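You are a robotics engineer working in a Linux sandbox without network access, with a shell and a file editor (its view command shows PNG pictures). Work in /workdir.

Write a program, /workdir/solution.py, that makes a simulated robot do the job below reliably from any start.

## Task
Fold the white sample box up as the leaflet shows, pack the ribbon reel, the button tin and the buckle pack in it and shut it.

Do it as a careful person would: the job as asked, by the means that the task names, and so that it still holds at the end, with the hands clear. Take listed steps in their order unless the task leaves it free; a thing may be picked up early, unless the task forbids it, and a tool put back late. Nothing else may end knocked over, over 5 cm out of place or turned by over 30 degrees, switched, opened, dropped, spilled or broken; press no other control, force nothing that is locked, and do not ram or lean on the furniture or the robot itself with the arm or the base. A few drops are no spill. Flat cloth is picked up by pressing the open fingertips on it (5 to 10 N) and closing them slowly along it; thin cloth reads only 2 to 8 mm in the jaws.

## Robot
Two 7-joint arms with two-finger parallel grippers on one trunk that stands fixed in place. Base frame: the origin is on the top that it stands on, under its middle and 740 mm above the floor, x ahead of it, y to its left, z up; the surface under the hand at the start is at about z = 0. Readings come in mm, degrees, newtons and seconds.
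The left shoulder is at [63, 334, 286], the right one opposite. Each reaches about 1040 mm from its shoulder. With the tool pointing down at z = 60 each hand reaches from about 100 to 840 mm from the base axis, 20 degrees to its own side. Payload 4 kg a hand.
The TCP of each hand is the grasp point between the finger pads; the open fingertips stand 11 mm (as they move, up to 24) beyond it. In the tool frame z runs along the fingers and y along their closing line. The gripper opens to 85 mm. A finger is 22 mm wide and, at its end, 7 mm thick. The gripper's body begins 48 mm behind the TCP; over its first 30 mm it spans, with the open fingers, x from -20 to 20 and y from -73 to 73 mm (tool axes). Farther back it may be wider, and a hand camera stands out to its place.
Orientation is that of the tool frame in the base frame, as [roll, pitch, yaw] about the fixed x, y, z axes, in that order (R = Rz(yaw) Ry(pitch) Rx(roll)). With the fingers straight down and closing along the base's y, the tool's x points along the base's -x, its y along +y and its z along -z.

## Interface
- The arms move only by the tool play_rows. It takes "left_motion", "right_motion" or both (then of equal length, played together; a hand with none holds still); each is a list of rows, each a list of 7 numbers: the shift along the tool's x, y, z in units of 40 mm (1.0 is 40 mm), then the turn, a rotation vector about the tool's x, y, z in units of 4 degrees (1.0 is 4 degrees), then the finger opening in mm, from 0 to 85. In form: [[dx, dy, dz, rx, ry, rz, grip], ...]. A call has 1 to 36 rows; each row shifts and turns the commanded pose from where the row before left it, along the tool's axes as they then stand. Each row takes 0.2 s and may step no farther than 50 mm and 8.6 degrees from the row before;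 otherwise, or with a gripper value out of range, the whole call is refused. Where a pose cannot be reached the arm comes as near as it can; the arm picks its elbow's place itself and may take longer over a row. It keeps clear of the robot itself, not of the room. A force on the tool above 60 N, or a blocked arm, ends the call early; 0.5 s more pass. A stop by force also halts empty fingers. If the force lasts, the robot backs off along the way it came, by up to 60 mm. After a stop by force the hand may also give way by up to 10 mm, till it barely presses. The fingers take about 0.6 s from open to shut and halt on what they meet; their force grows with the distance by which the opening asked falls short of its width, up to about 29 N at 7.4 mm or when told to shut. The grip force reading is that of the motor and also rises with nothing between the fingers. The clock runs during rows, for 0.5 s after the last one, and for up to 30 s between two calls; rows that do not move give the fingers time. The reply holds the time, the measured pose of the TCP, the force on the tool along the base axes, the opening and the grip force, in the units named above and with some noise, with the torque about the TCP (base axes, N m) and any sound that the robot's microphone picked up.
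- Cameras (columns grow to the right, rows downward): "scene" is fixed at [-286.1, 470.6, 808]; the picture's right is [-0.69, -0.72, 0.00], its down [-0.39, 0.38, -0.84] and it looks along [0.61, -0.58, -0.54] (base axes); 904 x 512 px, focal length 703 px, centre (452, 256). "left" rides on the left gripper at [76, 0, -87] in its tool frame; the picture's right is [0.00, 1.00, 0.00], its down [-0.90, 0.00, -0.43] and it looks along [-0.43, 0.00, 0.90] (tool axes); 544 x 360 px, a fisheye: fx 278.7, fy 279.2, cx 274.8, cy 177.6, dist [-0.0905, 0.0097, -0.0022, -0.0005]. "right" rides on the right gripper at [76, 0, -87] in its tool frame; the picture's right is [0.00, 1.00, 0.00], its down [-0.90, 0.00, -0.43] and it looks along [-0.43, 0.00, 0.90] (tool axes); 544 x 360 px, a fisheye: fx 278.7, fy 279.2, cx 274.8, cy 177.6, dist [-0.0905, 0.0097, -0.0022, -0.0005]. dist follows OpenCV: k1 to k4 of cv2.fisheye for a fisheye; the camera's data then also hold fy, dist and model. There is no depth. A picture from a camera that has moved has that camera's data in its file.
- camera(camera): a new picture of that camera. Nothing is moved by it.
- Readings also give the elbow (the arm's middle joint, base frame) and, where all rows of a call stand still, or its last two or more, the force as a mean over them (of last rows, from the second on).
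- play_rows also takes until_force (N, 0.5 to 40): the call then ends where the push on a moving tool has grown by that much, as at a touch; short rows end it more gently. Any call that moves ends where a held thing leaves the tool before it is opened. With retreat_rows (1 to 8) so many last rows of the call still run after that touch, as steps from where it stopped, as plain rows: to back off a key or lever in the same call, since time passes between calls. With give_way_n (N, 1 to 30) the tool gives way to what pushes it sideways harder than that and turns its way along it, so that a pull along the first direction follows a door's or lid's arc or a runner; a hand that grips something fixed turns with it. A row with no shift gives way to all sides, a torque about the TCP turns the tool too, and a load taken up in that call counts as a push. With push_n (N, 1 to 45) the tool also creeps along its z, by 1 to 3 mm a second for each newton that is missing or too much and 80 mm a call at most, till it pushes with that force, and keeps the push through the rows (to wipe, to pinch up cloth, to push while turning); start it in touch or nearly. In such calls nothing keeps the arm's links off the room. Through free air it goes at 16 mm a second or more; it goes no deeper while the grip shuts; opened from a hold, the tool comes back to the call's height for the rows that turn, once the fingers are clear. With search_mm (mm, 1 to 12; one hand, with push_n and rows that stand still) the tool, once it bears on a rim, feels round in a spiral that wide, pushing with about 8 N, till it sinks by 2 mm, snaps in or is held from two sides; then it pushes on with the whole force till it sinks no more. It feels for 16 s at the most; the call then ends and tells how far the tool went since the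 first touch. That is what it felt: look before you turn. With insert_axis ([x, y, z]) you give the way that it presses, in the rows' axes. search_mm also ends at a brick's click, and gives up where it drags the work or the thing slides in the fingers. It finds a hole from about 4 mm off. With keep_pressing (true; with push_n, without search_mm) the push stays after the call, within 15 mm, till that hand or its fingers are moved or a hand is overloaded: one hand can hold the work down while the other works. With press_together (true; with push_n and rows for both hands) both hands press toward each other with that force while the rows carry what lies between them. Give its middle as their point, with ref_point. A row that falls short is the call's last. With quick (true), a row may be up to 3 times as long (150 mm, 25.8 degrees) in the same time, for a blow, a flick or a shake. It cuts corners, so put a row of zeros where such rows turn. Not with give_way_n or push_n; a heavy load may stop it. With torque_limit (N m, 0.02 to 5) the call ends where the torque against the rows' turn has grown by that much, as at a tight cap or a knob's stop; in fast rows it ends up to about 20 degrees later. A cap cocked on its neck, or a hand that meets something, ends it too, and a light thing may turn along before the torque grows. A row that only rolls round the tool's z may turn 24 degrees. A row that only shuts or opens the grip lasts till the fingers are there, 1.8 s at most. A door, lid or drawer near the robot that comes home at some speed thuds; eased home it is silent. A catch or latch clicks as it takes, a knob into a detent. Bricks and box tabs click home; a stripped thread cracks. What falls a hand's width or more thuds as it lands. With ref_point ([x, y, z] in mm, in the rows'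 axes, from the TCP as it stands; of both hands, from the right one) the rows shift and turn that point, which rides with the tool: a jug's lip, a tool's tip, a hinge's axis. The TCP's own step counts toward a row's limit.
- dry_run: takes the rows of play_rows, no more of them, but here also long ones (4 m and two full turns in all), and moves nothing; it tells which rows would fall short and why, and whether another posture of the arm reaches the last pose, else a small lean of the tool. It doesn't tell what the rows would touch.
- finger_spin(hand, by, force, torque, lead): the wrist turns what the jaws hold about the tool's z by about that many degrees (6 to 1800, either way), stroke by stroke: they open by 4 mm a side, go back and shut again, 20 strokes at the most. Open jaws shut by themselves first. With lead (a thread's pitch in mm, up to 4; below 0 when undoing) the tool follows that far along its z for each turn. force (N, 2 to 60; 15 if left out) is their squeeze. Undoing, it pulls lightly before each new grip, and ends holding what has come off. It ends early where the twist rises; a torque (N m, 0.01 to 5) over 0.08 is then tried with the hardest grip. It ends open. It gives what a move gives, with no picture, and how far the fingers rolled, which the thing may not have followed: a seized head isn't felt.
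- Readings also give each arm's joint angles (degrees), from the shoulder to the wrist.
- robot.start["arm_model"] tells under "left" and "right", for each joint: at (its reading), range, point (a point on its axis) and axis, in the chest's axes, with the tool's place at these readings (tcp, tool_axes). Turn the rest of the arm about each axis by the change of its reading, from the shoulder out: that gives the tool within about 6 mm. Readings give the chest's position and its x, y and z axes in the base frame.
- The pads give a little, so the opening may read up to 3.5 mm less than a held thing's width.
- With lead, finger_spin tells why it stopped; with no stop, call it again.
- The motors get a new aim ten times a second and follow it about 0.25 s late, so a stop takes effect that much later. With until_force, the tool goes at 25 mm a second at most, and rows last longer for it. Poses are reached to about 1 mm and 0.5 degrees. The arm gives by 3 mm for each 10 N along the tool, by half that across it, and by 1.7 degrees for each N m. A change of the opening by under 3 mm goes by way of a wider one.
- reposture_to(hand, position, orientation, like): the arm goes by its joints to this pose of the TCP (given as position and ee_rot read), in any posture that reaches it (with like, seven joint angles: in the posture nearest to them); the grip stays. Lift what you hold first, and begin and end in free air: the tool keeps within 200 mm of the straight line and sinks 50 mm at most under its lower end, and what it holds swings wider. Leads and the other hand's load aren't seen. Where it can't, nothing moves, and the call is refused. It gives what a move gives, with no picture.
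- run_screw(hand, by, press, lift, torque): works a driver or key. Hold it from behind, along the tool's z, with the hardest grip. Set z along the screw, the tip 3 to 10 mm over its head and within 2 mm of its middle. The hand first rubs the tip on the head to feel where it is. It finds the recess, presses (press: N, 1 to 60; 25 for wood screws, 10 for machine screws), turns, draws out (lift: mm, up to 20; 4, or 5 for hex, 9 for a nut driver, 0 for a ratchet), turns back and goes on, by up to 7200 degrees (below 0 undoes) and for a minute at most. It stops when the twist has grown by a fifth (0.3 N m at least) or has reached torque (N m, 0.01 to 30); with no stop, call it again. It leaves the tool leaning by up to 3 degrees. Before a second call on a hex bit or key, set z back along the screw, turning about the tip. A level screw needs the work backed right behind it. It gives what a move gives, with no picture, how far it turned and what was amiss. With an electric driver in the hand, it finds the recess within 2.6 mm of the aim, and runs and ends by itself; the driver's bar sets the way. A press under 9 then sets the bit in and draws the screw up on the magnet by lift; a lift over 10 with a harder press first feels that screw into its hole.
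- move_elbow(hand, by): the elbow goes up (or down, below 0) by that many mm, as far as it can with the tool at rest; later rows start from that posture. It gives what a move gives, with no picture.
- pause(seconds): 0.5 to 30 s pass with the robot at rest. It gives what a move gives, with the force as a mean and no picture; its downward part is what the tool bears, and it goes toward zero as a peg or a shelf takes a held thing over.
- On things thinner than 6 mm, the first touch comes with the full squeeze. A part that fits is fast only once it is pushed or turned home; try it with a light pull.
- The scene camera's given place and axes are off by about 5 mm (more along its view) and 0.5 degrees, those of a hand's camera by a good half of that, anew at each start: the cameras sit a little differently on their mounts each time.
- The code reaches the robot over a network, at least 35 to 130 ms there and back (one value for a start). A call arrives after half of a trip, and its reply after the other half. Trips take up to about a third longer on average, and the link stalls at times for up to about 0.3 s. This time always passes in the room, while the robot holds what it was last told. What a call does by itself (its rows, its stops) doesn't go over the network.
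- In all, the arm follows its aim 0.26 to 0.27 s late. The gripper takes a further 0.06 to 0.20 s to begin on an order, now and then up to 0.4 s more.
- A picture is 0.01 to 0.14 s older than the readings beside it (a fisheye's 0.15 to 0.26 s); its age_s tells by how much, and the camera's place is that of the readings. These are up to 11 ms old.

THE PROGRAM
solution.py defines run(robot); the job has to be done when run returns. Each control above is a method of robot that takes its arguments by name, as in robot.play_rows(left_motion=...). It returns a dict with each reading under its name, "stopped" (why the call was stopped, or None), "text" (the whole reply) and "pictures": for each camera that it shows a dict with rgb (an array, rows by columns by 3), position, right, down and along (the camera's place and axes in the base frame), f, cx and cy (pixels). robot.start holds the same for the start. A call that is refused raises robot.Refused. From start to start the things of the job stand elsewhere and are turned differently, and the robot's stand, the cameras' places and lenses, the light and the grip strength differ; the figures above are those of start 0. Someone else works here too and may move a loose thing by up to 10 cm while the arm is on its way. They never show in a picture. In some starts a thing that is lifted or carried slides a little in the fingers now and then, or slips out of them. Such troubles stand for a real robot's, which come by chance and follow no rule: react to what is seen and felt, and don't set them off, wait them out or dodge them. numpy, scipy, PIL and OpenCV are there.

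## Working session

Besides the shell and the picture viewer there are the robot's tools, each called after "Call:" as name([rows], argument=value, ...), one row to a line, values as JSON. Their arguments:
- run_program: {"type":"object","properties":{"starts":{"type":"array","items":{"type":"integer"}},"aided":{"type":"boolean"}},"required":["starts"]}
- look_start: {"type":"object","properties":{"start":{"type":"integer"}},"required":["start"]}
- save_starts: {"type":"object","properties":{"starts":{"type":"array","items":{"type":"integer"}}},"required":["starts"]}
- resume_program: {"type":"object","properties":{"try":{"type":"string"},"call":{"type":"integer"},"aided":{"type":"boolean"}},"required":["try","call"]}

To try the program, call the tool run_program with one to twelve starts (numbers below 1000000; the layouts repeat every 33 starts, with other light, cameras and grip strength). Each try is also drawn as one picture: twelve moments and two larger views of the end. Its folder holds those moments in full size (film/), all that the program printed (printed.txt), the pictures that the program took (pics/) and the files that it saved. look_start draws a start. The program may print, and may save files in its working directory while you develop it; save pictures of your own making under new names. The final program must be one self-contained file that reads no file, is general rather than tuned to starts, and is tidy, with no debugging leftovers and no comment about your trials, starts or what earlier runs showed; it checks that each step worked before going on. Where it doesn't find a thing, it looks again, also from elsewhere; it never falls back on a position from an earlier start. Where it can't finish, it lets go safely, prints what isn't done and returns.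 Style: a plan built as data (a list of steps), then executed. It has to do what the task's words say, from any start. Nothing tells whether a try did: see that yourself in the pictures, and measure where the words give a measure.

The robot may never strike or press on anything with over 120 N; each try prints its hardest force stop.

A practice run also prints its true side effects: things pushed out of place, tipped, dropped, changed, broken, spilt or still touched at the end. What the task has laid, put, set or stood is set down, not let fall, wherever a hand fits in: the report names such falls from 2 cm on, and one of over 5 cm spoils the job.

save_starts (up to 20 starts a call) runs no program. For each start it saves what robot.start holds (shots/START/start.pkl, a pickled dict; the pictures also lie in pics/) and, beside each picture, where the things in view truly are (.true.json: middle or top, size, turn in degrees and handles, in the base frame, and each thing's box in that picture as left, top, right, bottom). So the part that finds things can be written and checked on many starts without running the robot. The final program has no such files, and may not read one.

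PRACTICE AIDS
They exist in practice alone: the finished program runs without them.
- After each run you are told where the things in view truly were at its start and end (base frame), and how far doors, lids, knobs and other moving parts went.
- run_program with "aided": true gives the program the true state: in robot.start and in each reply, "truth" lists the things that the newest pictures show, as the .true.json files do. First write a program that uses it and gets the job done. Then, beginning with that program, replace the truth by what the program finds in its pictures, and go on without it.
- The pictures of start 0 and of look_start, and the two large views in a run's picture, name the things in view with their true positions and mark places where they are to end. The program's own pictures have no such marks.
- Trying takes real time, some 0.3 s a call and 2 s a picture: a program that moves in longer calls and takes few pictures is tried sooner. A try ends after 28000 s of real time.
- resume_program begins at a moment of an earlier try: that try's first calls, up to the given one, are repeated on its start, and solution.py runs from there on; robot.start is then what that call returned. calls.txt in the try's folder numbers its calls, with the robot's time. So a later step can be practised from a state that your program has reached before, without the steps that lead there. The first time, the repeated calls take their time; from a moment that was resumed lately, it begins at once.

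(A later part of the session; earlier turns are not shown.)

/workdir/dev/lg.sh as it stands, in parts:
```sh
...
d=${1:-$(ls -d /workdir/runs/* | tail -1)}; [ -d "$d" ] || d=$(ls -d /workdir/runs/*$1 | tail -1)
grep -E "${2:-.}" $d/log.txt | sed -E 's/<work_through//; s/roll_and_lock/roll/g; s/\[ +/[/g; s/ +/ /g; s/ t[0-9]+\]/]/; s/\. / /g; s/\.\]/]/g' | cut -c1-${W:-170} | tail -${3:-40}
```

```bash
cd /workdir; for r in 35 36 42 47 60; do echo "#### $r"; awk '/== shut/,0' runs/064_start$r/log.txt | grep -E "^  \[[0-9]+ t[0-9]+\] (shut|touch<shut)|^!!|^==" | sed -E 's/<work_through//; s/\[ +/[/g; s/ +/ /g; s/ t[0-9]+\]/]/; s/\. / /g; s/\.\]/]/g; s/ E[0-9]+\/[0-9]+//' | head -12 | cut -c1-140; done; echo "### 42 all"; awk '/== shut/,0' runs/064_start42/log.txt | grep -E "^  \[[0-9]+ t[0-9]+\] (shut|touch<shut)|^!!|^==" | sed -E 's/<work_through//; s/\[ +/[/g; s/ +/ /g; s/ t[0-9]+\]/]/; s/\. / /g; s/\.\]/]/g; s/ E[0-9]+\/[0-9]+//' | tail -16 | cut -c1-140
```

```text
#### 35
== shut: lid at call 454, box [242.5 314.5 544.1]
 [471] shut R[-47.7 71 105.5] F[-0 1.1 3 ] g0 H21 | rbe=90 back=90 lid=46 lbe=90
 [474] shut L[35.7 -171.7 111.9] F[-0.1 0.8 -0.5] g0 | 
 [475] shut R[-45.3 58.8 90.8] F[-0.5 1 2.8] g0 | lid=68 box[238 317 -175]
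 [476] shut L[34.1 -94.6 87.1] F[2.2 -2.7 -1 ] g0 | lid=64 flap=98
 [477] shut R[-45.8 57.3 93 ] F[-0.4 7.4 14 ] g0 | flap=100
 [478] shut R[-46 56.5 94.3] F[-1.2 1.2 4.2] g0 touch | flap=92 box[238 321 -174]
 [479] shut R[-45.7 56.6 95.6] F[-0.2 2.5 3.6] g0 touch | lid=61 flap=69
 [480] shut L[32.8 -146.6 104.1] F[0.6 -0.2 0.4] g0 | flap=39
 [481] shut R[-45.2 54.6 81.7] F[-0.7 -0.3 4.6] g0 | lid=80
 [482] shut R[-45.2 54.1 79.8] F[0.8 -0.8 12.1] g0 | lid=86 flap=34
 [483] shut R[-45.1 57 112.4] F[-0.2 1.1 1.5] g0 | back=81 lid=59
#### 36
== shut: lid at call 450, box [276.8 291.6 -40.8]
 [466] shut L[47 71.9 103.2] F[0.4 1.4 3.6] g0 H19 | lid=46 back=90 rbe=90
 [469] shut R[-35.1 -169 117.8] F[-0.4 1 0.3] g0 | 
 [470] shut L[44.5 58.3 90.2] F[0.3 0.9 2.6] g0 | lid=68 box[273 291 -42]
 [471] shut R[-34.6 -90.9 89 ] F[-0.6 -1.6 0.5] g0 | lid=65 flap=108
 [472] shut L[44.6 58.8 91.1] F[-2.7 1.5 13.5] g0 | 
 [473] shut L[45.5 57.7 86.9] F[-0.4 2.8 4.9] g0 touch | lid=75
 [474] shut L[45.2 58 85.9] F[0.1 2.1 2.6] g0 touch | lid=77 flap=104 back=88
 [475] shut R[-34.7 -142.1 108.4] F[-0.6 0.3 0.8] g0 | flap=92
 [476] shut L[44.6 57.6 86.2] F[-0.9 0.8 1.8] g0 touch | 
 [477] shut L[44.4 57.6 86.4] F[-1.4 0.7 2.4] g0 touch | flap=90 back=86
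 [478] shut L[44.5 57.2 126.6] F[1.2 0.6 0.9] g0 | lid=57 flap=44 back=77
#### 42
== shut: lid at call 558, box [238.9 -257.6 556.4]
 [576] shut R[-56.3 73.4 104.9] F[2.4 10.9 13.7] g0 H19 | lbe=90 back=90 lid=39
 [579] shut L[34.2 -168.7 117.7] F[-0.1 -0.1 1.1] g0 | rbe=90
 [580] shut R[-52.2 59.2 91.4] F[-1.9 1.2 2.7] g0 | lid=62 box[235 -254 -162]
 [581] shut L[35.2 -93.4 88.4] F[0.2 -4.2 -0.2] g0 | lid=55 flap=59
 [582] shut R[-52.1 60.9 94.5] F[-0.8 1.8 5.3] g0 touch | 
 [583] shut R[-52 60.6 94.3] F[-0.4 1 3.7] g0 touch | flap=57
 [584] shut R[-52 60.5 93.7] F[-0.1 1.3 6 ] g0 touch | 
 [585] shut L[36 -145.4 108.7] F[-0.7 0.3 1.2] g0 | flap=41
 [586] shut R[-51.7 55.6 81.2] F[0.9 0 5.3] g0 | lid=79
 [587] shut R[-52.1 55.7 78.3] F[1.9 -1.4 13 ] g0 | lid=87 flap=37
 [588] shut R[-53.8 56.7 114.4] F[-0.3 0.7 1.2] g0 | back=79 lid=58
#### 47
== shut: lid at call 517, box [202.6 -116.8 367.7]
!! shut: Trouble the card is not felt where it should be
== shut: lid at call 531, box [201.4 -115.4 367.5]
 [547] shut L[53.2 69.1 103.7] F[1.2 0.7 3.6] g0 H19 | rbe=90 lbe=90 back=90 lid=47
 [550] shut R[3.6 -172.1 114.3] F[-0.2 -0.3 -0.4] g0 | 
 [551] shut L[52.2 58.3 91.9] F[0.3 0.8 2.1] g0 | lid=66
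 [552] shut R[5.1 -95.9 86.6] F[-0.4 -4 -1.1] g0 | lid=61 flap=70
 [553] shut L[52.7 59.7 95.2] F[-0 1.5 4.1] g0 touch | flap=66
 [554] shut L[52.9 59.6 95 ] F[-0.2 2.3 3.5] g0 touch | 
 [555] shut L[52.9 59.4 94.9] F[-0.9 2.3 2.9] g0 touch | flap=64
 [556] shut R[5.2 -147.9 106.5] F[-0.4 -0.1 -0.3] g0 | flap=38
 [557] shut L[52.1 55.2 81.3] F[-0.1 0.2 4.3] g0 | lid=82 box[201 -120 7]
#### 60
== shut: lid at call 426, box [448.6 -166.6 192.7]
 [442] shut R[44.8 69.5 100.9] F[-0.4 1 2.1] g0 H20 | rbe=90 back=90 lid=51
 [445] shut L[-35.8 -171.4 112.3] F[-0.3 -0.7 0.5] g0 | 
 [446] shut R[45.7 59.1 90.4] F[0.9 1.1 1.1] g0 | lid=67
 [447] shut L[-37 -94.2 85.7] F[-1.5 -3.7 -1.9] g0 | lid=60 flap=71 box[446 -162 -168]
 [448] shut R[45.5 60.7 95.1] F[0.7 2.1 2.4] g0 touch | flap=66
 [449] shut R[45.6 60.2 94.9] F[0 0.5 4.4] g0 touch | flap=47
 [450] shut R[45.6 60.4 94.3] F[-0 0.8 2.7] g0 touch | flap=39
 [451] shut L[-37.9 -146.9 104.2] F[-0.4 -0.1 0.7] g0 | 
 [452] shut R[44.8 56.7 81.7] F[2.2 2.6 6.3] g0 | lid=80
 [453] shut R[44.6 56.4 81.5] F[1.7 0 5.2] g0 touch | flap=29
 [454] shut R[44.2 56.7 120.3] F[-0.1 1.3 0.2] g0 | back=79 lid=58
### 42 all
== slide right [-96.5 -45 52 ] [152.6 -122 583 ]->[272.6 -142 538 ] (10)
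== shut: lid at call 682, box [272.3 -143.3 537.8]
 [700] shut R[-47 82.4 122.6] F[-0.8 -0.2 0.4] g0 H1 STOP stopped in row 17 (right hand): the force on the tool passed its limit at 62 N (th
 [703] shut L[35.3 -168.6 117.2] F[0.5 0.3 0.6] g0 | 
 [704] shut R[-45.3 58.8 90.4] F[-0.3 -0.2 1.6] g0 | lbe=90 back=88 lid=72
 [705] shut L[34.3 -90.9 89.3] F[0.4 -2.5 -0.4] g0 | flap=105
 [706] shut R[-44.9 57.3 88.7] F[1.2 1.6 7.5] g0 | flap=107
 [707] shut R[-45.3 56.7 85.8] F[1.9 3.6 10.6] g0 | lid=77 box[274 -140 -180]
 [708] shut R[-45.6 56.4 84.1] F[-0.1 4 15.7] g0 | lid=79 flap=109
 [709] shut L[32.1 -140.8 109.7] F[-0 0.2 -0.1] g0 | lid=86 flap=92
 [710] shut R[-45.4 56.1 78.8] F[-1.8 -1 6.1] g0 | lid=93 rbe=90 flap=86
 [711] shut R[-45 56.3 78.5] F[0.7 -0.4 2.6] g0 touch | 
 [712] shut R[-45.1 55.9 118.2] F[-0.5 -0.5 0.3] g0 | 
 [716] shut R[-44.6 -28 114.6] F[0.4 0.3 0.7] g0 | inner=90
 [717] touch<shut R[-43.2 -27.8 74.7] F[0.2 0.7 1.7] g0 touch | 
 [718] shut R[-44.2 -29.3 123.6] F[-0.3 -0.2 -0.8] g0 | 
```

View /workdir/runs/064_start33/film.png

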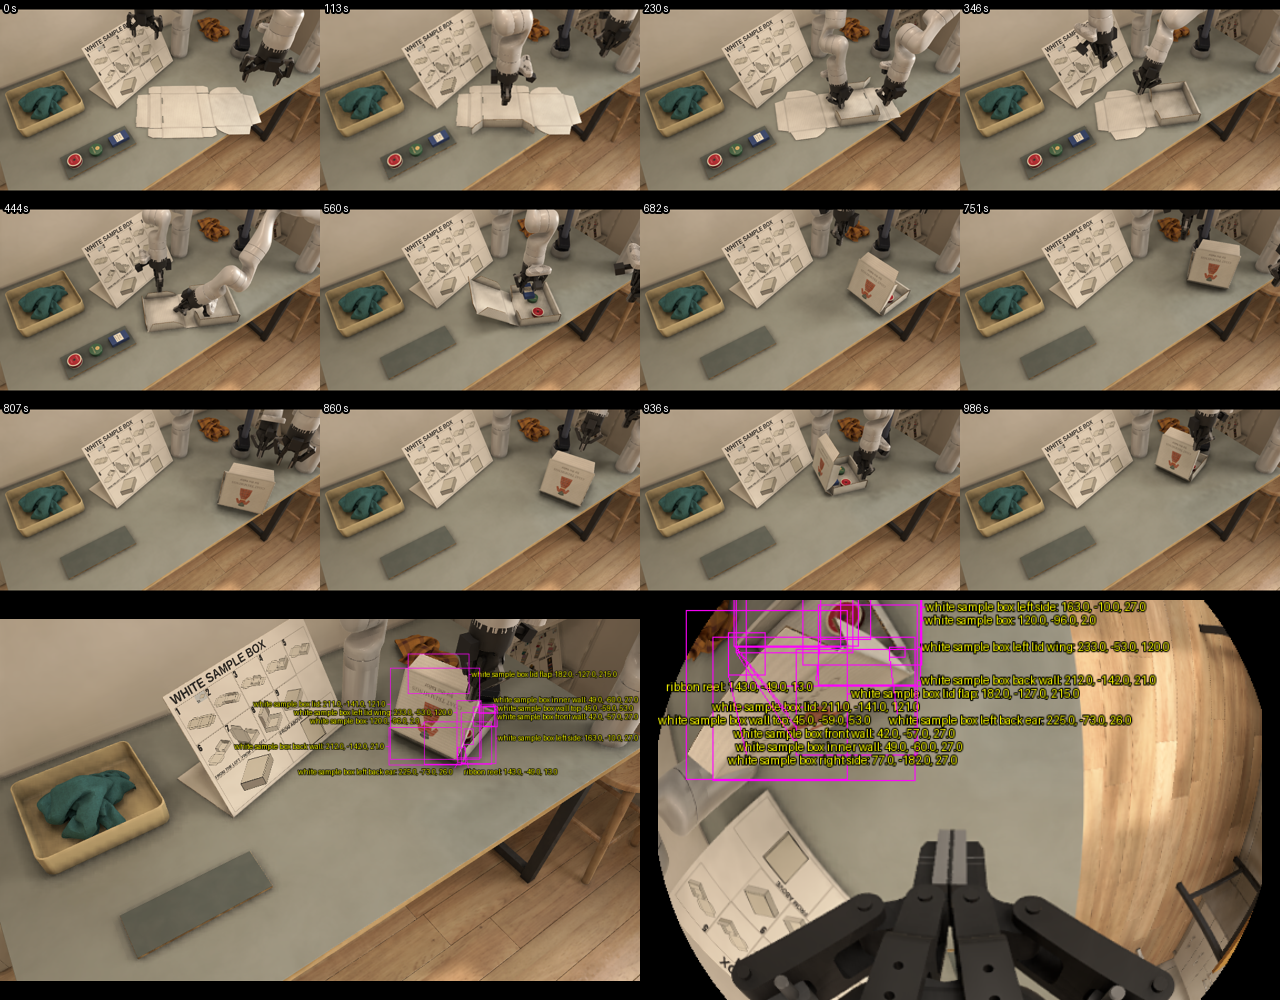

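```bash
cd /workdir; F='s/<work_through//; s/\[ +/[/g; s/ +/ /g; s/\. / /g; s/\.\]/]/g; s/ E[0-9]+\/[0-9]+//'; for r in 063_start36 063_start35 063_start43 063_start42 062_start33; do echo "#### $r"; awk '/== swing/,0' runs/$r/log.txt | grep -E "^  \[[0-9]+ t[0-9]+\] (swing_up|stand_up|pause<|let_set)|^!!|^== (st|sw)" | sed -E "$F" | head -14 | cut -c1-140; done; grep -n "def stand_up" -A14 -r dev_bak_0810 dev_old runs/063_start36/*.py 2>/dev/null | head -40; ls runs/063_start36 | head -30
```

```text
#### 063_start36
== swing up: lid at call 331, box [255.4 314.1 -45.5]
 [349 t475] swing_up L[39.7 308.5 41.1] F[0.6 0.4 -0.5] g56 H22 | 
 [350 t477] swing_up L[40.2 300.7 41.8] F[0.6 -1.8 -0.3] g2 H21 | flap=90
 [352 t480] swing_up L[39.3 193.7 225.3] F[0.9 -2.8 -5.7] g2 H21 | inner=90 top=89 lid=16 flap=26 back=47 rbe=86
 [353 t483] pause<let_set L[39.5 193.9 225.4] F[-0.1 -2.5 -6.2] g2 H22 | 
 [354 t485] let_set<swing_up L[40.7 193.5 279.9] F[0.1 -0.4 -0.1] g60 H24 | flap=53 back=12 rbe=81
== stand up: back at call 357, box [252.8 307.4 -45.8]
 [374 t508] stand_up L[44.5 78.8 113.2] F[0.2 0.4 1.2] g0 H19 | lw=114 lbe=151 lid=101 flap=65 back=38 rbe=150 rw=115
 [375 t511] pause<let_set L[44.6 79.1 113.3] F[-0.5 0.7 0.9] g0 H18 | 
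 [376 t514] let_set<stand_up L[45.6 296.7 231 ] F[0.4 0 0.4] g0 H20 | lbe=88 lid=54 back=21 rbe=88 rw=99
!! shut: Trouble the box is not to be seen as it should be
!! shut: Trouble the box is not to be seen as it should be
!! shut: Trouble the box is not to be seen as it should be
!! shut: Trouble the box is not to be seen as it should be
#### 063_start35
== swing up: lid at call 418, box [245.1 340.6 165.9]
 [435 t588] swing_up R[1.1 310.2 40.5] F[0.2 -0.4 1 ] g56 H23 | 
 [436 t589] swing_up R[0 302.1 41 ] F[0.4 2.4 0.9] g3 H24 | flap=90
 [438 t592] swing_up R[-0.2 191.6 228 ] F[1.3 -1.4 -4.7] g3 H24 | lbe=87 lid=10 flap=26
 [439 t596] pause<let_set R[-0.6 192 228 ] F[0.3 -1.1 -4.3] g3 H24 | 
 [440 t598] let_set<swing_up R[0.1 196.6 278.6] F[0.3 0.3 -0.4] g60 H23 | back=14 lbe=82 flap=55
== stand up: back at call 443, box [243.9 336 166.7]
 [462 t623] stand_up R[-45.5 80.4 114.3] F[0.2 1.5 3.5] g0 H20 | rbe=90 back=90 lbe=90 lid=30 flap=68
 [463 t627] pause<let_set R[-45.6 80.6 114.4] F[-0.5 2.4 1.6] g0 H20 | 
 [464 t630] let_set<stand_up R[-43.7 295.5 229.6] F[0.6 -1 1.2] g0 H19 | rbe=85 back=40 lbe=85 lid=12
!! pack: Trouble the button tin slipped from the fingers
#### 063_start43
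== swing up: lid at call 448, box [-90.1 -139.2 440.4]
!! swing_up: Trouble there is no free path for the left hand
== swing up: lid at call 459, box [-93.6 -139.9 440.2]
 [475 t690] swing_up R[-0.6 310.3 42.3] F[0.6 0.4 -0.4] g56 H22 | 
 [476 t691] swing_up R[-0.4 301 41.9] F[-0.3 -0.2 0.2] g3 H21 | flap=90
 [478 t694] swing_up R[1.1 192.5 226.3] F[-0.4 0 -3.3] g3 H20 | lbe=86 lid=17 flap=26
 [479 t697] pause<let_set R[0.8 192.8 225.9] F[0.5 -0.2 -2.3] g3 H22 | 
 [480 t699] let_set<swing_up R[-0.3 193.8 279.2] F[0.5 0.1 -0.3] g60 H22 | lbe=82 back=13 flap=55
== stand up: back at call 483, box [-89.9 -138.5 439.9]
!! stand_up: Trouble the box is not to be seen as it should be
== stand up: back at call 512, box [-93.2 -140.9 439.5]
!! stand_up: Trouble the box is not to be seen as it should be
== stand up: back at call 539, box [-90.6 -137.9 440.2]
 [556 t802] stand_up R[0.3 77.6 113.8] F[0.9 1 2.7] g0 H20 | lbe=90 back=90 rbe=90 lid=36 flap=70
#### 063_start42
== swing up: lid at call 362, box [239.4 -299.7 357.9]
 [379 t500] swing_up L[-0.1 308.9 42 ] F[0.5 -0.3 -1.1] g56 H20 | 
 [380 t501] swing_up L[0.1 300.7 41.8] F[1 -2 -0.6] g3 H22 | flap=90
 [382 t505] swing_up L[1.4 195.1 225.3] F[2.4 -0.9 -3.7] g3 H22 | back=52 lid=10 rbe=87 flap=28
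 [383 t508] pause<let_set L[1.1 194.7 225.7] F[1.8 -1.3 -4.3] g3 H21 | 
 [384 t510] let_set<swing_up L[-0.1 194.4 278.5] F[-0.4 0.3 -0.5] g60 H22 | back=14 rbe=84 flap=57
== stand up: back at call 387, box [241 -297.6 358.6]
 [403 t535] stand_up L[-0.4 78.8 115.7] F[-0.1 2.2 2.9] g0 H18 | lbe=90 back=90 lid=29 rbe=90 flap=70
 [404 t539] pause<let_set L[-0.3 79.5 114.9] F[0.3 1.7 2.6] g0 H18 | 
 [405 t542] let_set<stand_up L[-0.3 294.6 230.9] F[-0.5 -0.1 -0.1] g0 H21 | lbe=85 back=40 lid=12 rbe=85
!! pack: Trouble the buckle pack is not in the fingers
!! pack: Trouble the buckle pack is not in the fingers
!! pack: Trouble the buckle pack is not in the fingers
!! pack: Trouble the buckle pack is not in the fingers
#### 062_start33
== swing up: lid at call 296, box [456.3 -107.6 60 ]
 [315 t461] swing_up L[-0.1 309.6 41.6] F[0.1 0.2 0.8] g56 H23 | 
 [316 t462] swing_up L[0.3 299.5 42 ] F[1.2 -2.3 0.3] g3 H22 | flap=90
 [318 t465] swing_up L[0.8 194.5 225.6] F[-0.5 -1.6 -4.5] g3 H23 | rbe=87 lid=9 flap=29 back=53
 [319 t469] pause<let_set L[0.9 194.4 225.8] F[-0.6 -1.7 -4.7] g3 H22 | 
 [320 t471] let_set<swing_up L[0.1 194.3 278.2] F[0.1 -0.2 -0.2] g60 H22 | rbe=83 lid=-3 back=14
== stand up: back at call 323, box [456.6 -108 59.9]
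 [340 t494] stand_up L[36.6 79.4 115.1] F[0.6 1.3 3 ] g0 H20 | rbe=90 lid=29 flap=68 back=90 lbe=90
 [341 t498] pause<let_set L[36.6 79.4 115.3] F[0.4 1.9 1.7] g0 H20 | 
 [342 t501] let_set<stand_up L[38.1 296.9 231.5] F[1 0.1 -0.2] g0 H20 | rbe=85 lid=11 back=40 lbe=85
!! pack: Trouble the ribbon reel slipped from the fingers
!! pack: Trouble the fingers don't get round the ribbon reel
!! pack: Moved 
!! pack: Trouble the buckle pack slipped from the fingers
dev_bak_0810/f_job.py:387:    def stand_up(self, step):
dev_bak_0810/f_job.py-388-        """Pushes the back wall up against the ears."""
dev_bak_0810/f_job.py-389-        arms = self.arms
dev_bak_0810/f_job.py-390-        hand, way = self.begin(step, 20)
dev_bak_0810/f_job.py-391-        arms.play(hand, self.run_of(way, "near", "up"))
dev_bak_0810/f_job.py-392-        arms.pause(3)
dev_bak_0810/f_job.py-393-        arms.play(hand, self.run_of(way, "away"))
dev_bak_0810/f_job.py-394-        self.check(step, dict(back=11, lid=8))
dev_bak_0810/f_job.py-395-
dev_bak_0810/f_job.py-396-    def shut(self, step):
dev_bak_0810/f_job.py-397-        """One hand pushes the lid over near its hinge; the other one bends the flap in behind the front wall."""
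dev_bak_0810/f_job.py-398-        arms = self.arms
dev_bak_0810/f_job.py-399-        hand, way = self.begin(step, 20)
dev_bak_0810/f_job.py-400-        helper, guide = self.held
dev_bak_0810/f_job.py-401-        arms.play(hand, self.run_of(way, "near", "up", "over"))
--
runs/063_start36/solution.py:1743:    def stand_up(self, step):
runs/063_start36/solution.py-1744-        """Pushes the back wall up against the ears."""
runs/063_start36/solution.py-1745-        hand, way = self.begin(step, 20)
runs/063_start36/solution.py-1746-        self.arms.play(hand, self.run_of(way, "near", "up"))
runs/063_start36/solution.py-1747-        self.let_set(hand, way, step)
runs/063_start36/solution.py-1748-
runs/063_start36/solution.py-1749-    def shut(self, step):
runs/063_start36/solution.py-1750-        """One hand pushes the lid over near its hinge; the other one bends the flap in behind the front wall."""
runs/063_start36/solution.py-1751-        arms = self.arms
runs/063_start36/solution.py-1752-        hand, way = self.begin(step, 20)
runs/063_start36/solution.py-1753-        helper, guide = self.held
runs/063_start36/solution.py-1754-        arms.play(hand, self.run_of(way, "near", "up", "over"))
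runs/063_start36/solution.py-1755-        self.let_go()
runs/063_start36/solution.py-1756-        arms.play(helper, self.run_of(guide, "ready"))
runs/063_start36/solution.py-1757-        arms.play(hand, self.run_of(way, "lower"))
calls.txt
film
film.png
log.txt
looks.pkl
pics
printed.txt
solution.py
state0015.pkl
state0043.pkl
state0087.pkl
state0099.pkl
state0110.pkl
state0133.pkl
state0177.pkl
state0221.pkl
state0239.pkl
state0275.pkl
state0307.pkl
state0331.pkl
state0357.pkl
state0379.pkl
state0401.pkl
state0419.pkl
state0439.pkl
state0478.pkl
state0489.pkl
state0516.pkl
state0561.pkl
state0574.pkl
```

```bash
cd /workdir; F='s/<work_through//; s/\[ +/[/g; s/ +/ /g; s/\. / /g; s/\.\]/]/g; s/ E[0-9]+\/[0-9]+//'; for r in 064_start33 064_start36; do echo "#### $r"; awk '/== fold: (flap|left wing)/,/== swing/' runs/$r/log.txt | grep -E "^  \[[0-9]+ t[0-9]+\] (fold|lift_edge|pause<|let_set)|^!!|^==" | sed -E "$F" | head -24 | cut -c1-140; done; grep -E "^==" runs/064_start33/log.txt | cut -c1-100
```

```text
#### 064_start33
== fold: left wing at call 230, box [414.4 -128 -159.7]
 [251 t359] lift_edge<fold R[-104.7 256.1 20.7] F[-4.9 0.3 1.1] g61 H37 | 
 [252 t360] lift_edge<fold R[-103.8 256 20.9] F[-8.6 1.1 -0.1] g62 H36 | 
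 [253 t360] lift_edge<fold R[-103.2 256.3 21.1] F[-12.6 1.2 -0.7] g62 H36 | 
 [254 t361] lift_edge<fold R[-102.6 256.7 20.8] F[-13.5 0.5 1.4] g63 H36 | 
 [255 t362] lift_edge<fold R[-102.3 257 20.4] F[-11.7 1.4 0.5] g63 H36 | 
 [256 t363] lift_edge<fold R[-102.2 257 20.1] F[-13.9 1.6 1.3] g63 H37 | 
 [257 t364] lift_edge<fold R[-88.9 259 48.9] F[-11.4 2.4 4.1] g63 H36 | lw=41
 [258 t367] fold R[-41.8 253.2 33.5] F[-2 0.2 3.4] g36 H37 | lw=172
 [259 t368] fold R[-44.7 254.8 33.6] F[0.3 -1.4 3.7] g36 H37 | lw=170
 [260 t372] pause<let_set R[-44.9 254.9 33.5] F[0.1 -1.5 3.7] g36 H37 | 
 [261 t374] let_set<fold R[-87.5 257.7 87.5] F[0.5 0.3 0 ] g36 H36 | lw=99
== fold: flap at call 264, box [417.4 -132.8 -161 ]
 [275 t385] lift_edge<fold R[-40.3 314.5 20.8] F[0.4 5.4 1 ] g61 H37 | 
 [276 t386] lift_edge<fold R[-40.3 313.7 20.5] F[-0.2 11.4 -0.5] g62 H37 | 
 [277 t387] lift_edge<fold R[-40.2 313.5 20.3] F[-1.7 12.5 0.7] g62 H36 | 
 [278 t388] lift_edge<fold R[-40.2 313.2 20.1] F[-0.7 12.1 2.4] g62 H36 | 
 [279 t389] lift_edge<fold R[-40.2 300.8 50.9] F[2.6 12.8 7.2] g62 H37 | flap=45
 [280 t391] fold R[-40.2 249.7 41.7] F[-0.2 -0.3 3.6] g37 H36 | flap=160
 [281 t392] fold R[-39.1 260.8 44.5] F[-0.3 0.6 2.2] g37 H36 | flap=148
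 [282 t397] pause<let_set R[-39.1 260.9 44.5] F[0 -0 2.8] g36 H36 | 
 [283 t399] let_set<fold R[-40.9 294 86.8] F[-0.1 -0.2 0 ] g36 H36 | flap=83
== fold: right wing at call 286, box [417.1 -133.2 -161 ]
 [310 t431] lift_edge<fold R[104.7 230.8 20.6] F[6 1.4 2.5] g62 H35 | 
#### 064_start36
== fold: left wing at call 269, box [275.1 282.9 -40.4]
 [293 t381] lift_edge<fold L[-105.1 256.7 20.8] F[-8 -0.1 2.8] g62 H28 | 
 [294 t382] lift_edge<fold L[-103.8 257.3 20.5] F[-11.3 0.9 2.4] g63 H28 | 
 [295 t382] lift_edge<fold L[-102.6 257.9 20.6] F[-12.3 2.1 1.8] g63 H28 | 
 [296 t384] lift_edge<fold L[-90.3 258.6 49.6] F[-11.2 2.5 3.8] g63 H28 | lw=42
 [297 t386] fold L[-42.2 254.4 34.9] F[-2.8 -0.1 2.8] g36 H28 | lw=169
 [298 t387] fold L[-45.2 254.8 34.3] F[0.5 -2.1 2.8] g36 H28 | 
 [299 t392] pause<let_set L[-45.3 254.8 34.2] F[0.3 -0.9 3.2] g36 H28 | 
 [300 t393] let_set<fold L[-89.2 255.4 87.8] F[-0.4 -0.3 -0.7] g36 H28 | lw=98
== fold: right wing at call 303, box [279.2 292.1 -41.2]
 [328 t425] lift_edge<fold L[104.8 256.1 21.6] F[6.2 1 -1.2] g61 H27 | 
 [329 t426] lift_edge<fold L[104.1 256.4 21 ] F[9.1 1 -1.1] g62 H27 | 
 [330 t427] lift_edge<fold L[102.6 256.7 20.9] F[10 1.6 0.6] g62 H26 | 
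 [331 t428] lift_edge<fold L[101.1 257.1 20.7] F[11.2 3 1.1] g62 H28 | 
 [332 t428] lift_edge<fold L[100.4 257.2 20.5] F[12.3 3 2.6] g62 H28 | 
 [333 t430] lift_edge<fold L[87.9 257.5 47.7] F[11 2.9 2.4] g62 H28 | rw=39
 [334 t432] fold L[39.8 254 35.4] F[1.1 1.1 3 ] g37 H28 | rw=168
 [335 t433] fold L[46.3 255.2 33.8] F[-0.7 -0.4 2.4] g37 H28 | rw=166
 [336 t438] pause<let_set L[46.5 255.2 33.7] F[0.1 -0.8 3.9] g37 H28 | 
 [337 t440] let_set<fold L[87.2 256.4 87 ] F[0.7 0.5 -0.2] g36 H28 | rw=96
== fold: flap at call 340, box [279.1 296.2 -40 ]
 [351 t452] lift_edge<fold L[39.6 313.9 20.9] F[-0.3 5.4 0.1] g61 H28 | 
 [352 t453] lift_edge<fold L[39.3 312.8 21.1] F[-0.3 11 -0.2] g62 H28 | 
 [353 t454] lift_edge<fold L[39.9 312.2 20.9] F[-0 12.6 -0.3] g63 H28 | 
== fold: right side at call 15, box [ 461.8 -266.9   11.8]
== slide right [96.5  0.  52. ] [ 461.3 -270.4   11.2]->[ 421.3 -130.4 -158.8] (36)
== fold: left side at call 67, box [ 420.6 -129.6 -158.8]
== tuck in: left back ear at call 101, box [ 418.4 -131.4 -159.9]
== tuck in: right back ear at call 113, box [ 418.5 -131.5 -159.8]
== tuck in: left front ear at call 125, box [ 419.  -131.3 -160. ]
== tuck in: right front ear at call 150, box [ 416.2 -127.  -159.9]
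== curl: front at call 163, box [ 416.6 -127.2 -159.9]
== lock: front at call 210, box [ 415.6 -128.2 -159.9]
== fold: left wing at call 230, box [ 414.4 -128.  -159.7]
== fold: flap at call 264, box [ 417.4 -132.8 -161. ]
== fold: right wing at call 286, box [ 417.1 -133.2 -161. ]
== swing up: back at call 320, box [ 418.1 -130.2 -160.3]
== pack: ribbon reel at call 347, box [ 416.6 -127.2 -161.1]
== pack: button tin at call 369, box [ 416.2 -126.3 -161. ]
== pack: buckle pack at call 388, box [ 416.7 -125.5 -160.8]
== shut: lid at call 407, box [ 415.2 -125.7 -160.6]
== shut: lid at call 452, box [ 415.2 -129.6 -163.8]
== shut: lid at call 496, box [ 317.   -11.1 -130.4]
== slide right [-96.5 -45.   52. ] [164.   38.4 -96.4]->[324.   -1.6 -96.4] (9)
== shut: lid at call 559, box [320.2  -0.4 -96.6]
== shut: lid at call 598, box [ 264.3   25.  -109.3]
== slide right [-96.5 -45.   52. ] [200.8  25.8 -96.5]->[ 240.8 -194.2 -151.5] (12)
== shut: lid at call 651, box [ 240.2 -193.6 -151.7]
```

```bash
cd /workdir; F='s/<work_through//; s/\[ +/[/g; s/ +/ /g; s/\. / /g; s/\.\]/]/g; s/ E[0-9]+\/[0-9]+//; s/ sd\[[^]]*\]//'; for r in 063_start35 063_start42 064_start33 064_start35 064_start36; do echo "#### $r"; awk '/== swing/,0' runs/$r/log.txt | grep -E "flap[=:]" | sed -E "$F" | cut -c1-130 | head -22; done; grep -n "def push_ways" -A22 runs/063_start36/solution.py
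```

```text
#### 063_start35
 [436 t589] swing_up R[0 302.1 41 ] F[0.4 2.4 0.9] g3 H24 | flap=90
 [438 t592] swing_up R[-0.2 191.6 228 ] F[1.3 -1.4 -4.7] g3 H24 | lbe=87 lid=10 flap=26
 [440 t598] let_set<swing_up R[0.1 196.6 278.6] F[0.3 0.3 -0.4] g60 H23 | back=14 lbe=82 flap=55
 [462 t623] stand_up R[-45.5 80.4 114.3] F[0.2 1.5 3.5] g0 H20 | rbe=90 back=90 lbe=90 lid=30 flap=68
 fit@510 share 0.63 n682 moved[0.9 1.4 -0.5] ERR[2.2 1.2 -0.9] back:26/40 lid:29/12 flap:62/68
 [575 t800] shut L[34 -92.3 89.7] F[1.4 -1.6 0.2] g0 | lid=70 flap=106
 [577 t802] shut R[-52.4 56.3 88.2] F[-0.4 1.8 6.1] g0 | lid=71 flap=108
 [578 t803] shut R[-52.8 55.7 85.6] F[0.7 3.4 8.7] g0 | lid=74 flap=110
 [579 t804] shut L[34.3 -140.9 108.2] F[-0.1 1.1 -0.2] g0 | lid=80 flap=95
 [581 t806] shut R[-52.5 54.9 77.7] F[-0.7 -1.2 7.4] g0 | lid=91 flap=89
#### 063_start42
 [380 t501] swing_up L[0.1 300.7 41.8] F[1 -2 -0.6] g3 H22 | flap=90
 [382 t505] swing_up L[1.4 195.1 225.3] F[2.4 -0.9 -3.7] g3 H22 | back=52 lid=10 rbe=87 flap=28
 [384 t510] let_set<swing_up L[-0.1 194.4 278.5] F[-0.4 0.3 -0.5] g60 H22 | back=14 rbe=84 flap=57
 [403 t535] stand_up L[-0.4 78.8 115.7] F[-0.1 2.2 2.9] g0 H18 | lbe=90 back=90 lid=29 rbe=90 flap=70
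 fit@408 share 0.69 n395 moved[-0 0 0.1] ERR[-2.1 0.1 0.4] flap:63/70
 fit@472 share 0.68 n552 moved[0.3 -1.8 0.2] ERR[-1.7 -1.3 0.6] flap:63/70
 fit@486 share 0.71 n424 moved[0.3 1.9 -0.1] ERR[-1.4 0.6 0.5] flap:63/70
 fit@500 share 0.68 n276 moved[1.6 -0.8 0.1] ERR[0.2 -0.3 0.6] flap:63/70
 fit@513 share 0.63 n227 moved[-0.4 1.4 0.2] ERR[-0.3 1.1 0.8] flap:63/70
 fit@528 share 0.60 n302 moved[-0.1 -2 0 ] ERR[-0.4 -0.8 0.8] flap:63/70
#### 064_start33
 [340 t470] swing_up R[39.6 302.2 41.5] F[-0.3 1.5 0.2] g3 H22 | flap=90
 [342 t474] swing_up R[39.3 86.8 256.8] F[1.4 0.7 -5.2] g3 H21 | lid=8 flap=-2 back=84 lbe=89
 [344 t481] let_set<swing_up R[39.8 223.7 256.9] F[0 0.1 0.8] g60 H21 | flap=39 back=34 lbe=85
 fit@347 share 0.74 n319 moved[1.5 -1.3 -0.2] ERR[-0.4 0.8 -0.1] flap:49/39
 fit@413 share 0.75 n473 moved[0.3 -1.7 -0.1] ERR[-0.4 -0.4 0.2] flap:50/39
 fit@424 share 0.81 n391 moved[2.3 1 0 ] ERR[0.9 1.7 0.3] flap:55/39
 [427 t592] shut R[44.6 71.2 103.3] F[-0.7 1.7 2.7] g0 H20 | rbe=90 lid=48 flap=41 back=90
 [432 t598] shut L[-35.5 -95.1 85.2] F[-0 -2.5 0.8] g0 | lid=75 flap=87 back=88 box[417 -133 -163]
 [434 t600] shut R[44.8 57.2 88.7] F[0.3 0.8 2 ] g0 touch | flap=84
 [435 t602] shut R[45 57.5 88.5] F[-0.3 0.6 1.4] g0 touch | lid=77 flap=80
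 [436 t603] shut L[-34.4 -146.1 106.1] F[0.2 0.9 -0.9] g0 | flap=43
 [437 t604] shut R[45.2 55.4 81 ] F[1.3 -0.9 6.2] g0 | lid=87 flap=36
 [438 t605] shut R[45.2 55.3 80.7] F[-0.4 0.4 4.1] g0 touch | flap=25
 fit@442 share 0.57 n299 moved[-2 -5 -2.2] ERR[-1.1 1.7 0.1] back:89/82 lid:50/60 flap:90/25 lw:90/99 rw:90/97
 fit@442 share 0.56 n299 moved[-0.6 0 0.3] ERR[-1 1.7 -0.1] back:89/82 lid:50/60 flap:90/25 lw:90/99 rw:90/97
 fit@442 share 0.56 n297 moved[1.1 1.1 0.1] ERR[-1 1.7 -0 ] back:89/82 lid:50/60 flap:90/25 lw:90/99 rw:90/97
 [450 t623] park<overview R[-138.3 151.8 389.4] F[0.3 -0.1 0.3] g0 | lid=50 flap=28 back=50 lbe=87
 fit@452 share 0.70 n384 moved[-0.7 1.7 -0.9] ERR[-1.8 3.4 0.2] flap:90/28 lw:89/99
 fit@452 share 0.62 n415 moved[3.1 -2.5 -0.2] ERR[3.1 0.7 0.3] flap:90/28 lw:91/99
 fit@452 share 0.68 n392 moved[0.3 2.9 -1.1] ERR[2.2 0.6 0.3] flap:90/28 lw:90/99
 fit@457 share 0.65 n421 moved[0.8 -3.2 0.1] ERR[-1 0.3 0.4] flap:90/28 lw:90/99 rw:90/97
 fit@457 share 0.68 n416 moved[-1.5 -1.4 0.4] ERR[-1.3 -0.1 0.3] flap:89/28 rw:90/97
#### 064_start35
 [369 t489] swing_up R[-40.6 301.4 43.9] F[0.5 -1.3 2.1] g3 H22 | flap=90
 [371 t493] swing_up R[-40.2 87.2 255.8] F[-2.4 0.4 -1.9] g3 H22 | rbe=88 back=74 lid=20 flap=-4
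 [373 t500] let_set<swing_up R[-38.9 224.6 256.9] F[0.7 0.7 -0.2] g60 H22 | rbe=84 back=30 flap=36
 fit@376 share 0.73 n292 moved[1.1 -0.6 0.3] ERR[1.3 -0.1 -0.2] back:41/30 flap:55/36
 fit@468 share 0.76 n287 moved[0.3 -0.4 -0.2] ERR[0.1 0.7 0.1] back:17/29 lid:23/8 flap:55/36
 [476 t635] shut L[34.1 -94.6 87.1] F[2.2 -2.7 -1 ] g0 | lid=64 flap=98
 [477 t635] shut R[-45.8 57.3 93 ] F[-0.4 7.4 14 ] g0 | flap=100
 [478 t637] shut R[-46 56.5 94.3] F[-1.2 1.2 4.2] g0 touch | flap=92 box[238 321 -174]
 [479 t638] shut R[-45.7 56.6 95.6] F[-0.2 2.5 3.6] g0 touch | lid=61 flap=69
 [480 t639] shut L[32.8 -146.6 104.1] F[0.6 -0.2 0.4] g0 | flap=39
 [482 t641] shut R[-45.2 54.1 79.8] F[0.8 -0.8 12.1] g0 | lid=86 flap=34
 fit@486 share 0.61 n206 moved[-4.7 6.7 2.2] ERR[-1.6 0.4 0.3] lid:47/59 flap:90/33 lw:90/96 rw:90/98
 fit@486 share 0.62 n209 moved[-0.3 1.1 0.8] ERR[-1.3 0.5 0.3] flap:90/33 rw:90/98
 fit@486 share 0.58 n209 moved[0.6 1 1.8] ERR[-0.4 0.6 0.2] lid:49/59 flap:90/33 lw:89/96 rw:91/98
 fit@496 share 0.12 n234 moved[5.4 1.4 0.7] ERR[25.8 -69.2 -17 ] back:89/49 lid:32/43 flap:90/33 lw:90/96 rw:90/98
 fit@496 share 0.13 n232 moved[-0.5 0.1 -0.4] ERR[28.7 -90 -15.7] back:88/49 flap:90/33 lw:90/96 rw:90/98
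 fit@496 share 0.59 n290 moved[0.4 3.7 -0.7] ERR[4.8 -9.9 -0.1] back:60/49 lid:33/43 flap:90/33 lw:90/96 rw:90/98
 fit@500 share 0.50 n306 moved[-0.1 2.4 -0.2] ERR[4.8 -7.5 -0.3] back:57/49 flap:90/33 rw:90/98
 fit@500 share 0.50 n317 moved[-0.9 2.5 0.5] ERR[8.1 -11.5 -0.4] back:62/49 lid:31/43 flap:90/33 rw:90/98
 fit@500 share 0.50 n314 moved[0.3 1.7 0.1] ERR[8.1 -11.2 -0.3] back:62/49 lid:32/43 flap:90/33 rw:90/98
 [512 t680] let_go<shut L[-42.2 -87.7 107.9] F[0.5 0.6 -0.3] g0 | rbe=89 back=81 lbe=89 flap=28
 [516 t686] shut L[-37.4 -94 89.2] F[1 -0.7 0.9] g0 | back=86 lid=81 flap=51 box[220 379 -159]
#### 064_start36
 [385 t488] swing_up L[39.9 301.5 41.9] F[-1 -3.3 2.2] g3 H22 | flap=90
 [387 t492] swing_up L[39.7 86.8 255.9] F[3.1 -0.7 -7.1] g3 H22 | inner=90 top=89 lid=14 flap=-3 back=79 rbe=89
 [389 t499] let_set<swing_up L[40.5 224.4 258 ] F[1.3 0 0.3] g60 H21 | lbe=84 flap=36 back=33 rbe=84
 fit@392 share 0.53 n382 moved[1.9 2.4 0.2] ERR[1 1.1 0.5] back:41/33 flap:54/36
 fit@392 share 0.72 n354 moved[0.1 -2.9 -0.8] ERR[0.8 0.9 0.5] flap:55/36
 fit@463 share 0.72 n442 moved[1.5 1.3 -0.2] ERR[0.8 0.4 0.1] back:26/32 lid:15/8 flap:55/36
 fit@463 share 0.77 n443 moved[0.5 -1.9 -0.1] ERR[0.7 0.7 0.2] flap:55/36
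 [471 t619] shut R[-34.6 -90.9 89 ] F[-0.6 -1.6 0.5] g0 | lid=65 flap=108
 [474 t622] shut L[45.2 58 85.9] F[0.1 2.1 2.6] g0 touch | lid=77 flap=104 back=88
 [475 t623] shut R[-34.7 -142.1 108.4] F[-0.6 0.3 0.8] g0 | flap=92
 [477 t625] shut L[44.4 57.6 86.4] F[-1.4 0.7 2.4] g0 touch | flap=90 back=86
 [478 t627] shut L[44.5 57.2 126.6] F[1.2 0.6 0.9] g0 | lid=57 flap=44 back=77
 fit@481 share 0.57 n326 moved[-4.9 -1.5 -2.6] ERR[-0.2 -0.8 -0.5] back:87/77 lid:41/57 flap:90/44 lw:90/98 rw:90/96
 fit@481 share 0.51 n345 moved[0.9 -2.7 0.2] ERR[-0.3 -0.8 -0.5] back:88/77 lid:33/57 flap:90/44 lw:90/98
 fit@481 share 0.53 n344 moved[1.9 -4.4 1.6] ERR[-0.4 -0.7 -0.5] back:87/77 lid:32/57 flap:90/44 lw:90/98
 [482 t630] shut L[48.9 -23.4 120.2] F[1.7 11.1 13.2] g0 | lid=53 flap=59 back=90 box[235 248 -52]
 [483 t631] touch<shut L[49.1 -23.1 120.6] F[-0.2 3 0.7] g0 touch | lid=55 flap=56 back=88
 [484 t633] shut L[49.3 -23.5 170.9] F[0.1 0.8 0.9] g0 | flap=44 back=72 rbe=88
 fit@491 share 0.18 n380 moved[4.9 -2.8 -1.8] ERR[43.7 41.3 6.7] back:87/49 lid:23/44 flap:90/44 lw:90/98
 fit@491 share 0.20 n339 moved[0.6 -1.3 -0.9] ERR[33.5 29.3 4.4] back:87/49 lid:15/44 flap:90/44 lw:89/98
 fit@491 share 0.73 n422 moved[-1.5 -3 -1.4] ERR[1.3 1.2 -0.2] flap:90/44 lw:90/98
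 fit@495 share 0.63 n402 moved[0.1 -0.2 0 ] ERR[1.3 0.9 -0.2] lid:54/44 flap:91/44 lw:90/98
1026:def push_ways(first, last):
1027-    """Ways to get behind the lid, which is turned by first or more, and to push it on as far as last."""
1028-    ways = []
1029-    for x, roll, side in product((0, -45, 45), (0, 180), (0, -20, 20)):
1030-        finger = Finger(-Y, roll, 10, side=side)
1031-
1032-        def behind(angle, by=-3 * Y):
1033-            depth = 30 + max(0, angle - 50) / 2
1034-            end = BACK_CREASE + x * X + (WALL + LID_LENGTH + CARD / 2) * swung(Y, angle)
1035-            return finger.at(end - depth * swung(Y, 80) + by)
1036-
1037-        def on_lid(*points):
1038-            return [finger.at(on_panel(LID_HINGE + x * X, Y, a, radius)) for a, radius in points]
1039-        runs = dict(near=[behind(first, vec(0, 50, 110)), behind(first, vec(0, 50, 0))],
1040-                    up=[behind(a) for a in np.r_[first:81:10]] + on_lid((90, 114), (100, 109), (110, 90), (116, 65), (122, 45)))
1041-        if last > 122:
1042-            runs.update(over=on_lid((130, 42), (140, 42)), lower=on_lid((150, 44), (156, 45), (161, 46)),
1043-                        tuck=on_lid((165, 46), (169, 46), (172, 46)), home=on_lid((176, 46), (181, 46)),
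1044-                        front=on_lid((180, 130)))
1045-        else:
1046-            runs.update(away=runs["up"][-2:3:-1] + [behind(40, vec(0, 20, 0)), behind(40, vec(0, 35, 100))])
1047-        ways.append(Way(abs(side) / 20, **runs))
1048-    return ways
```

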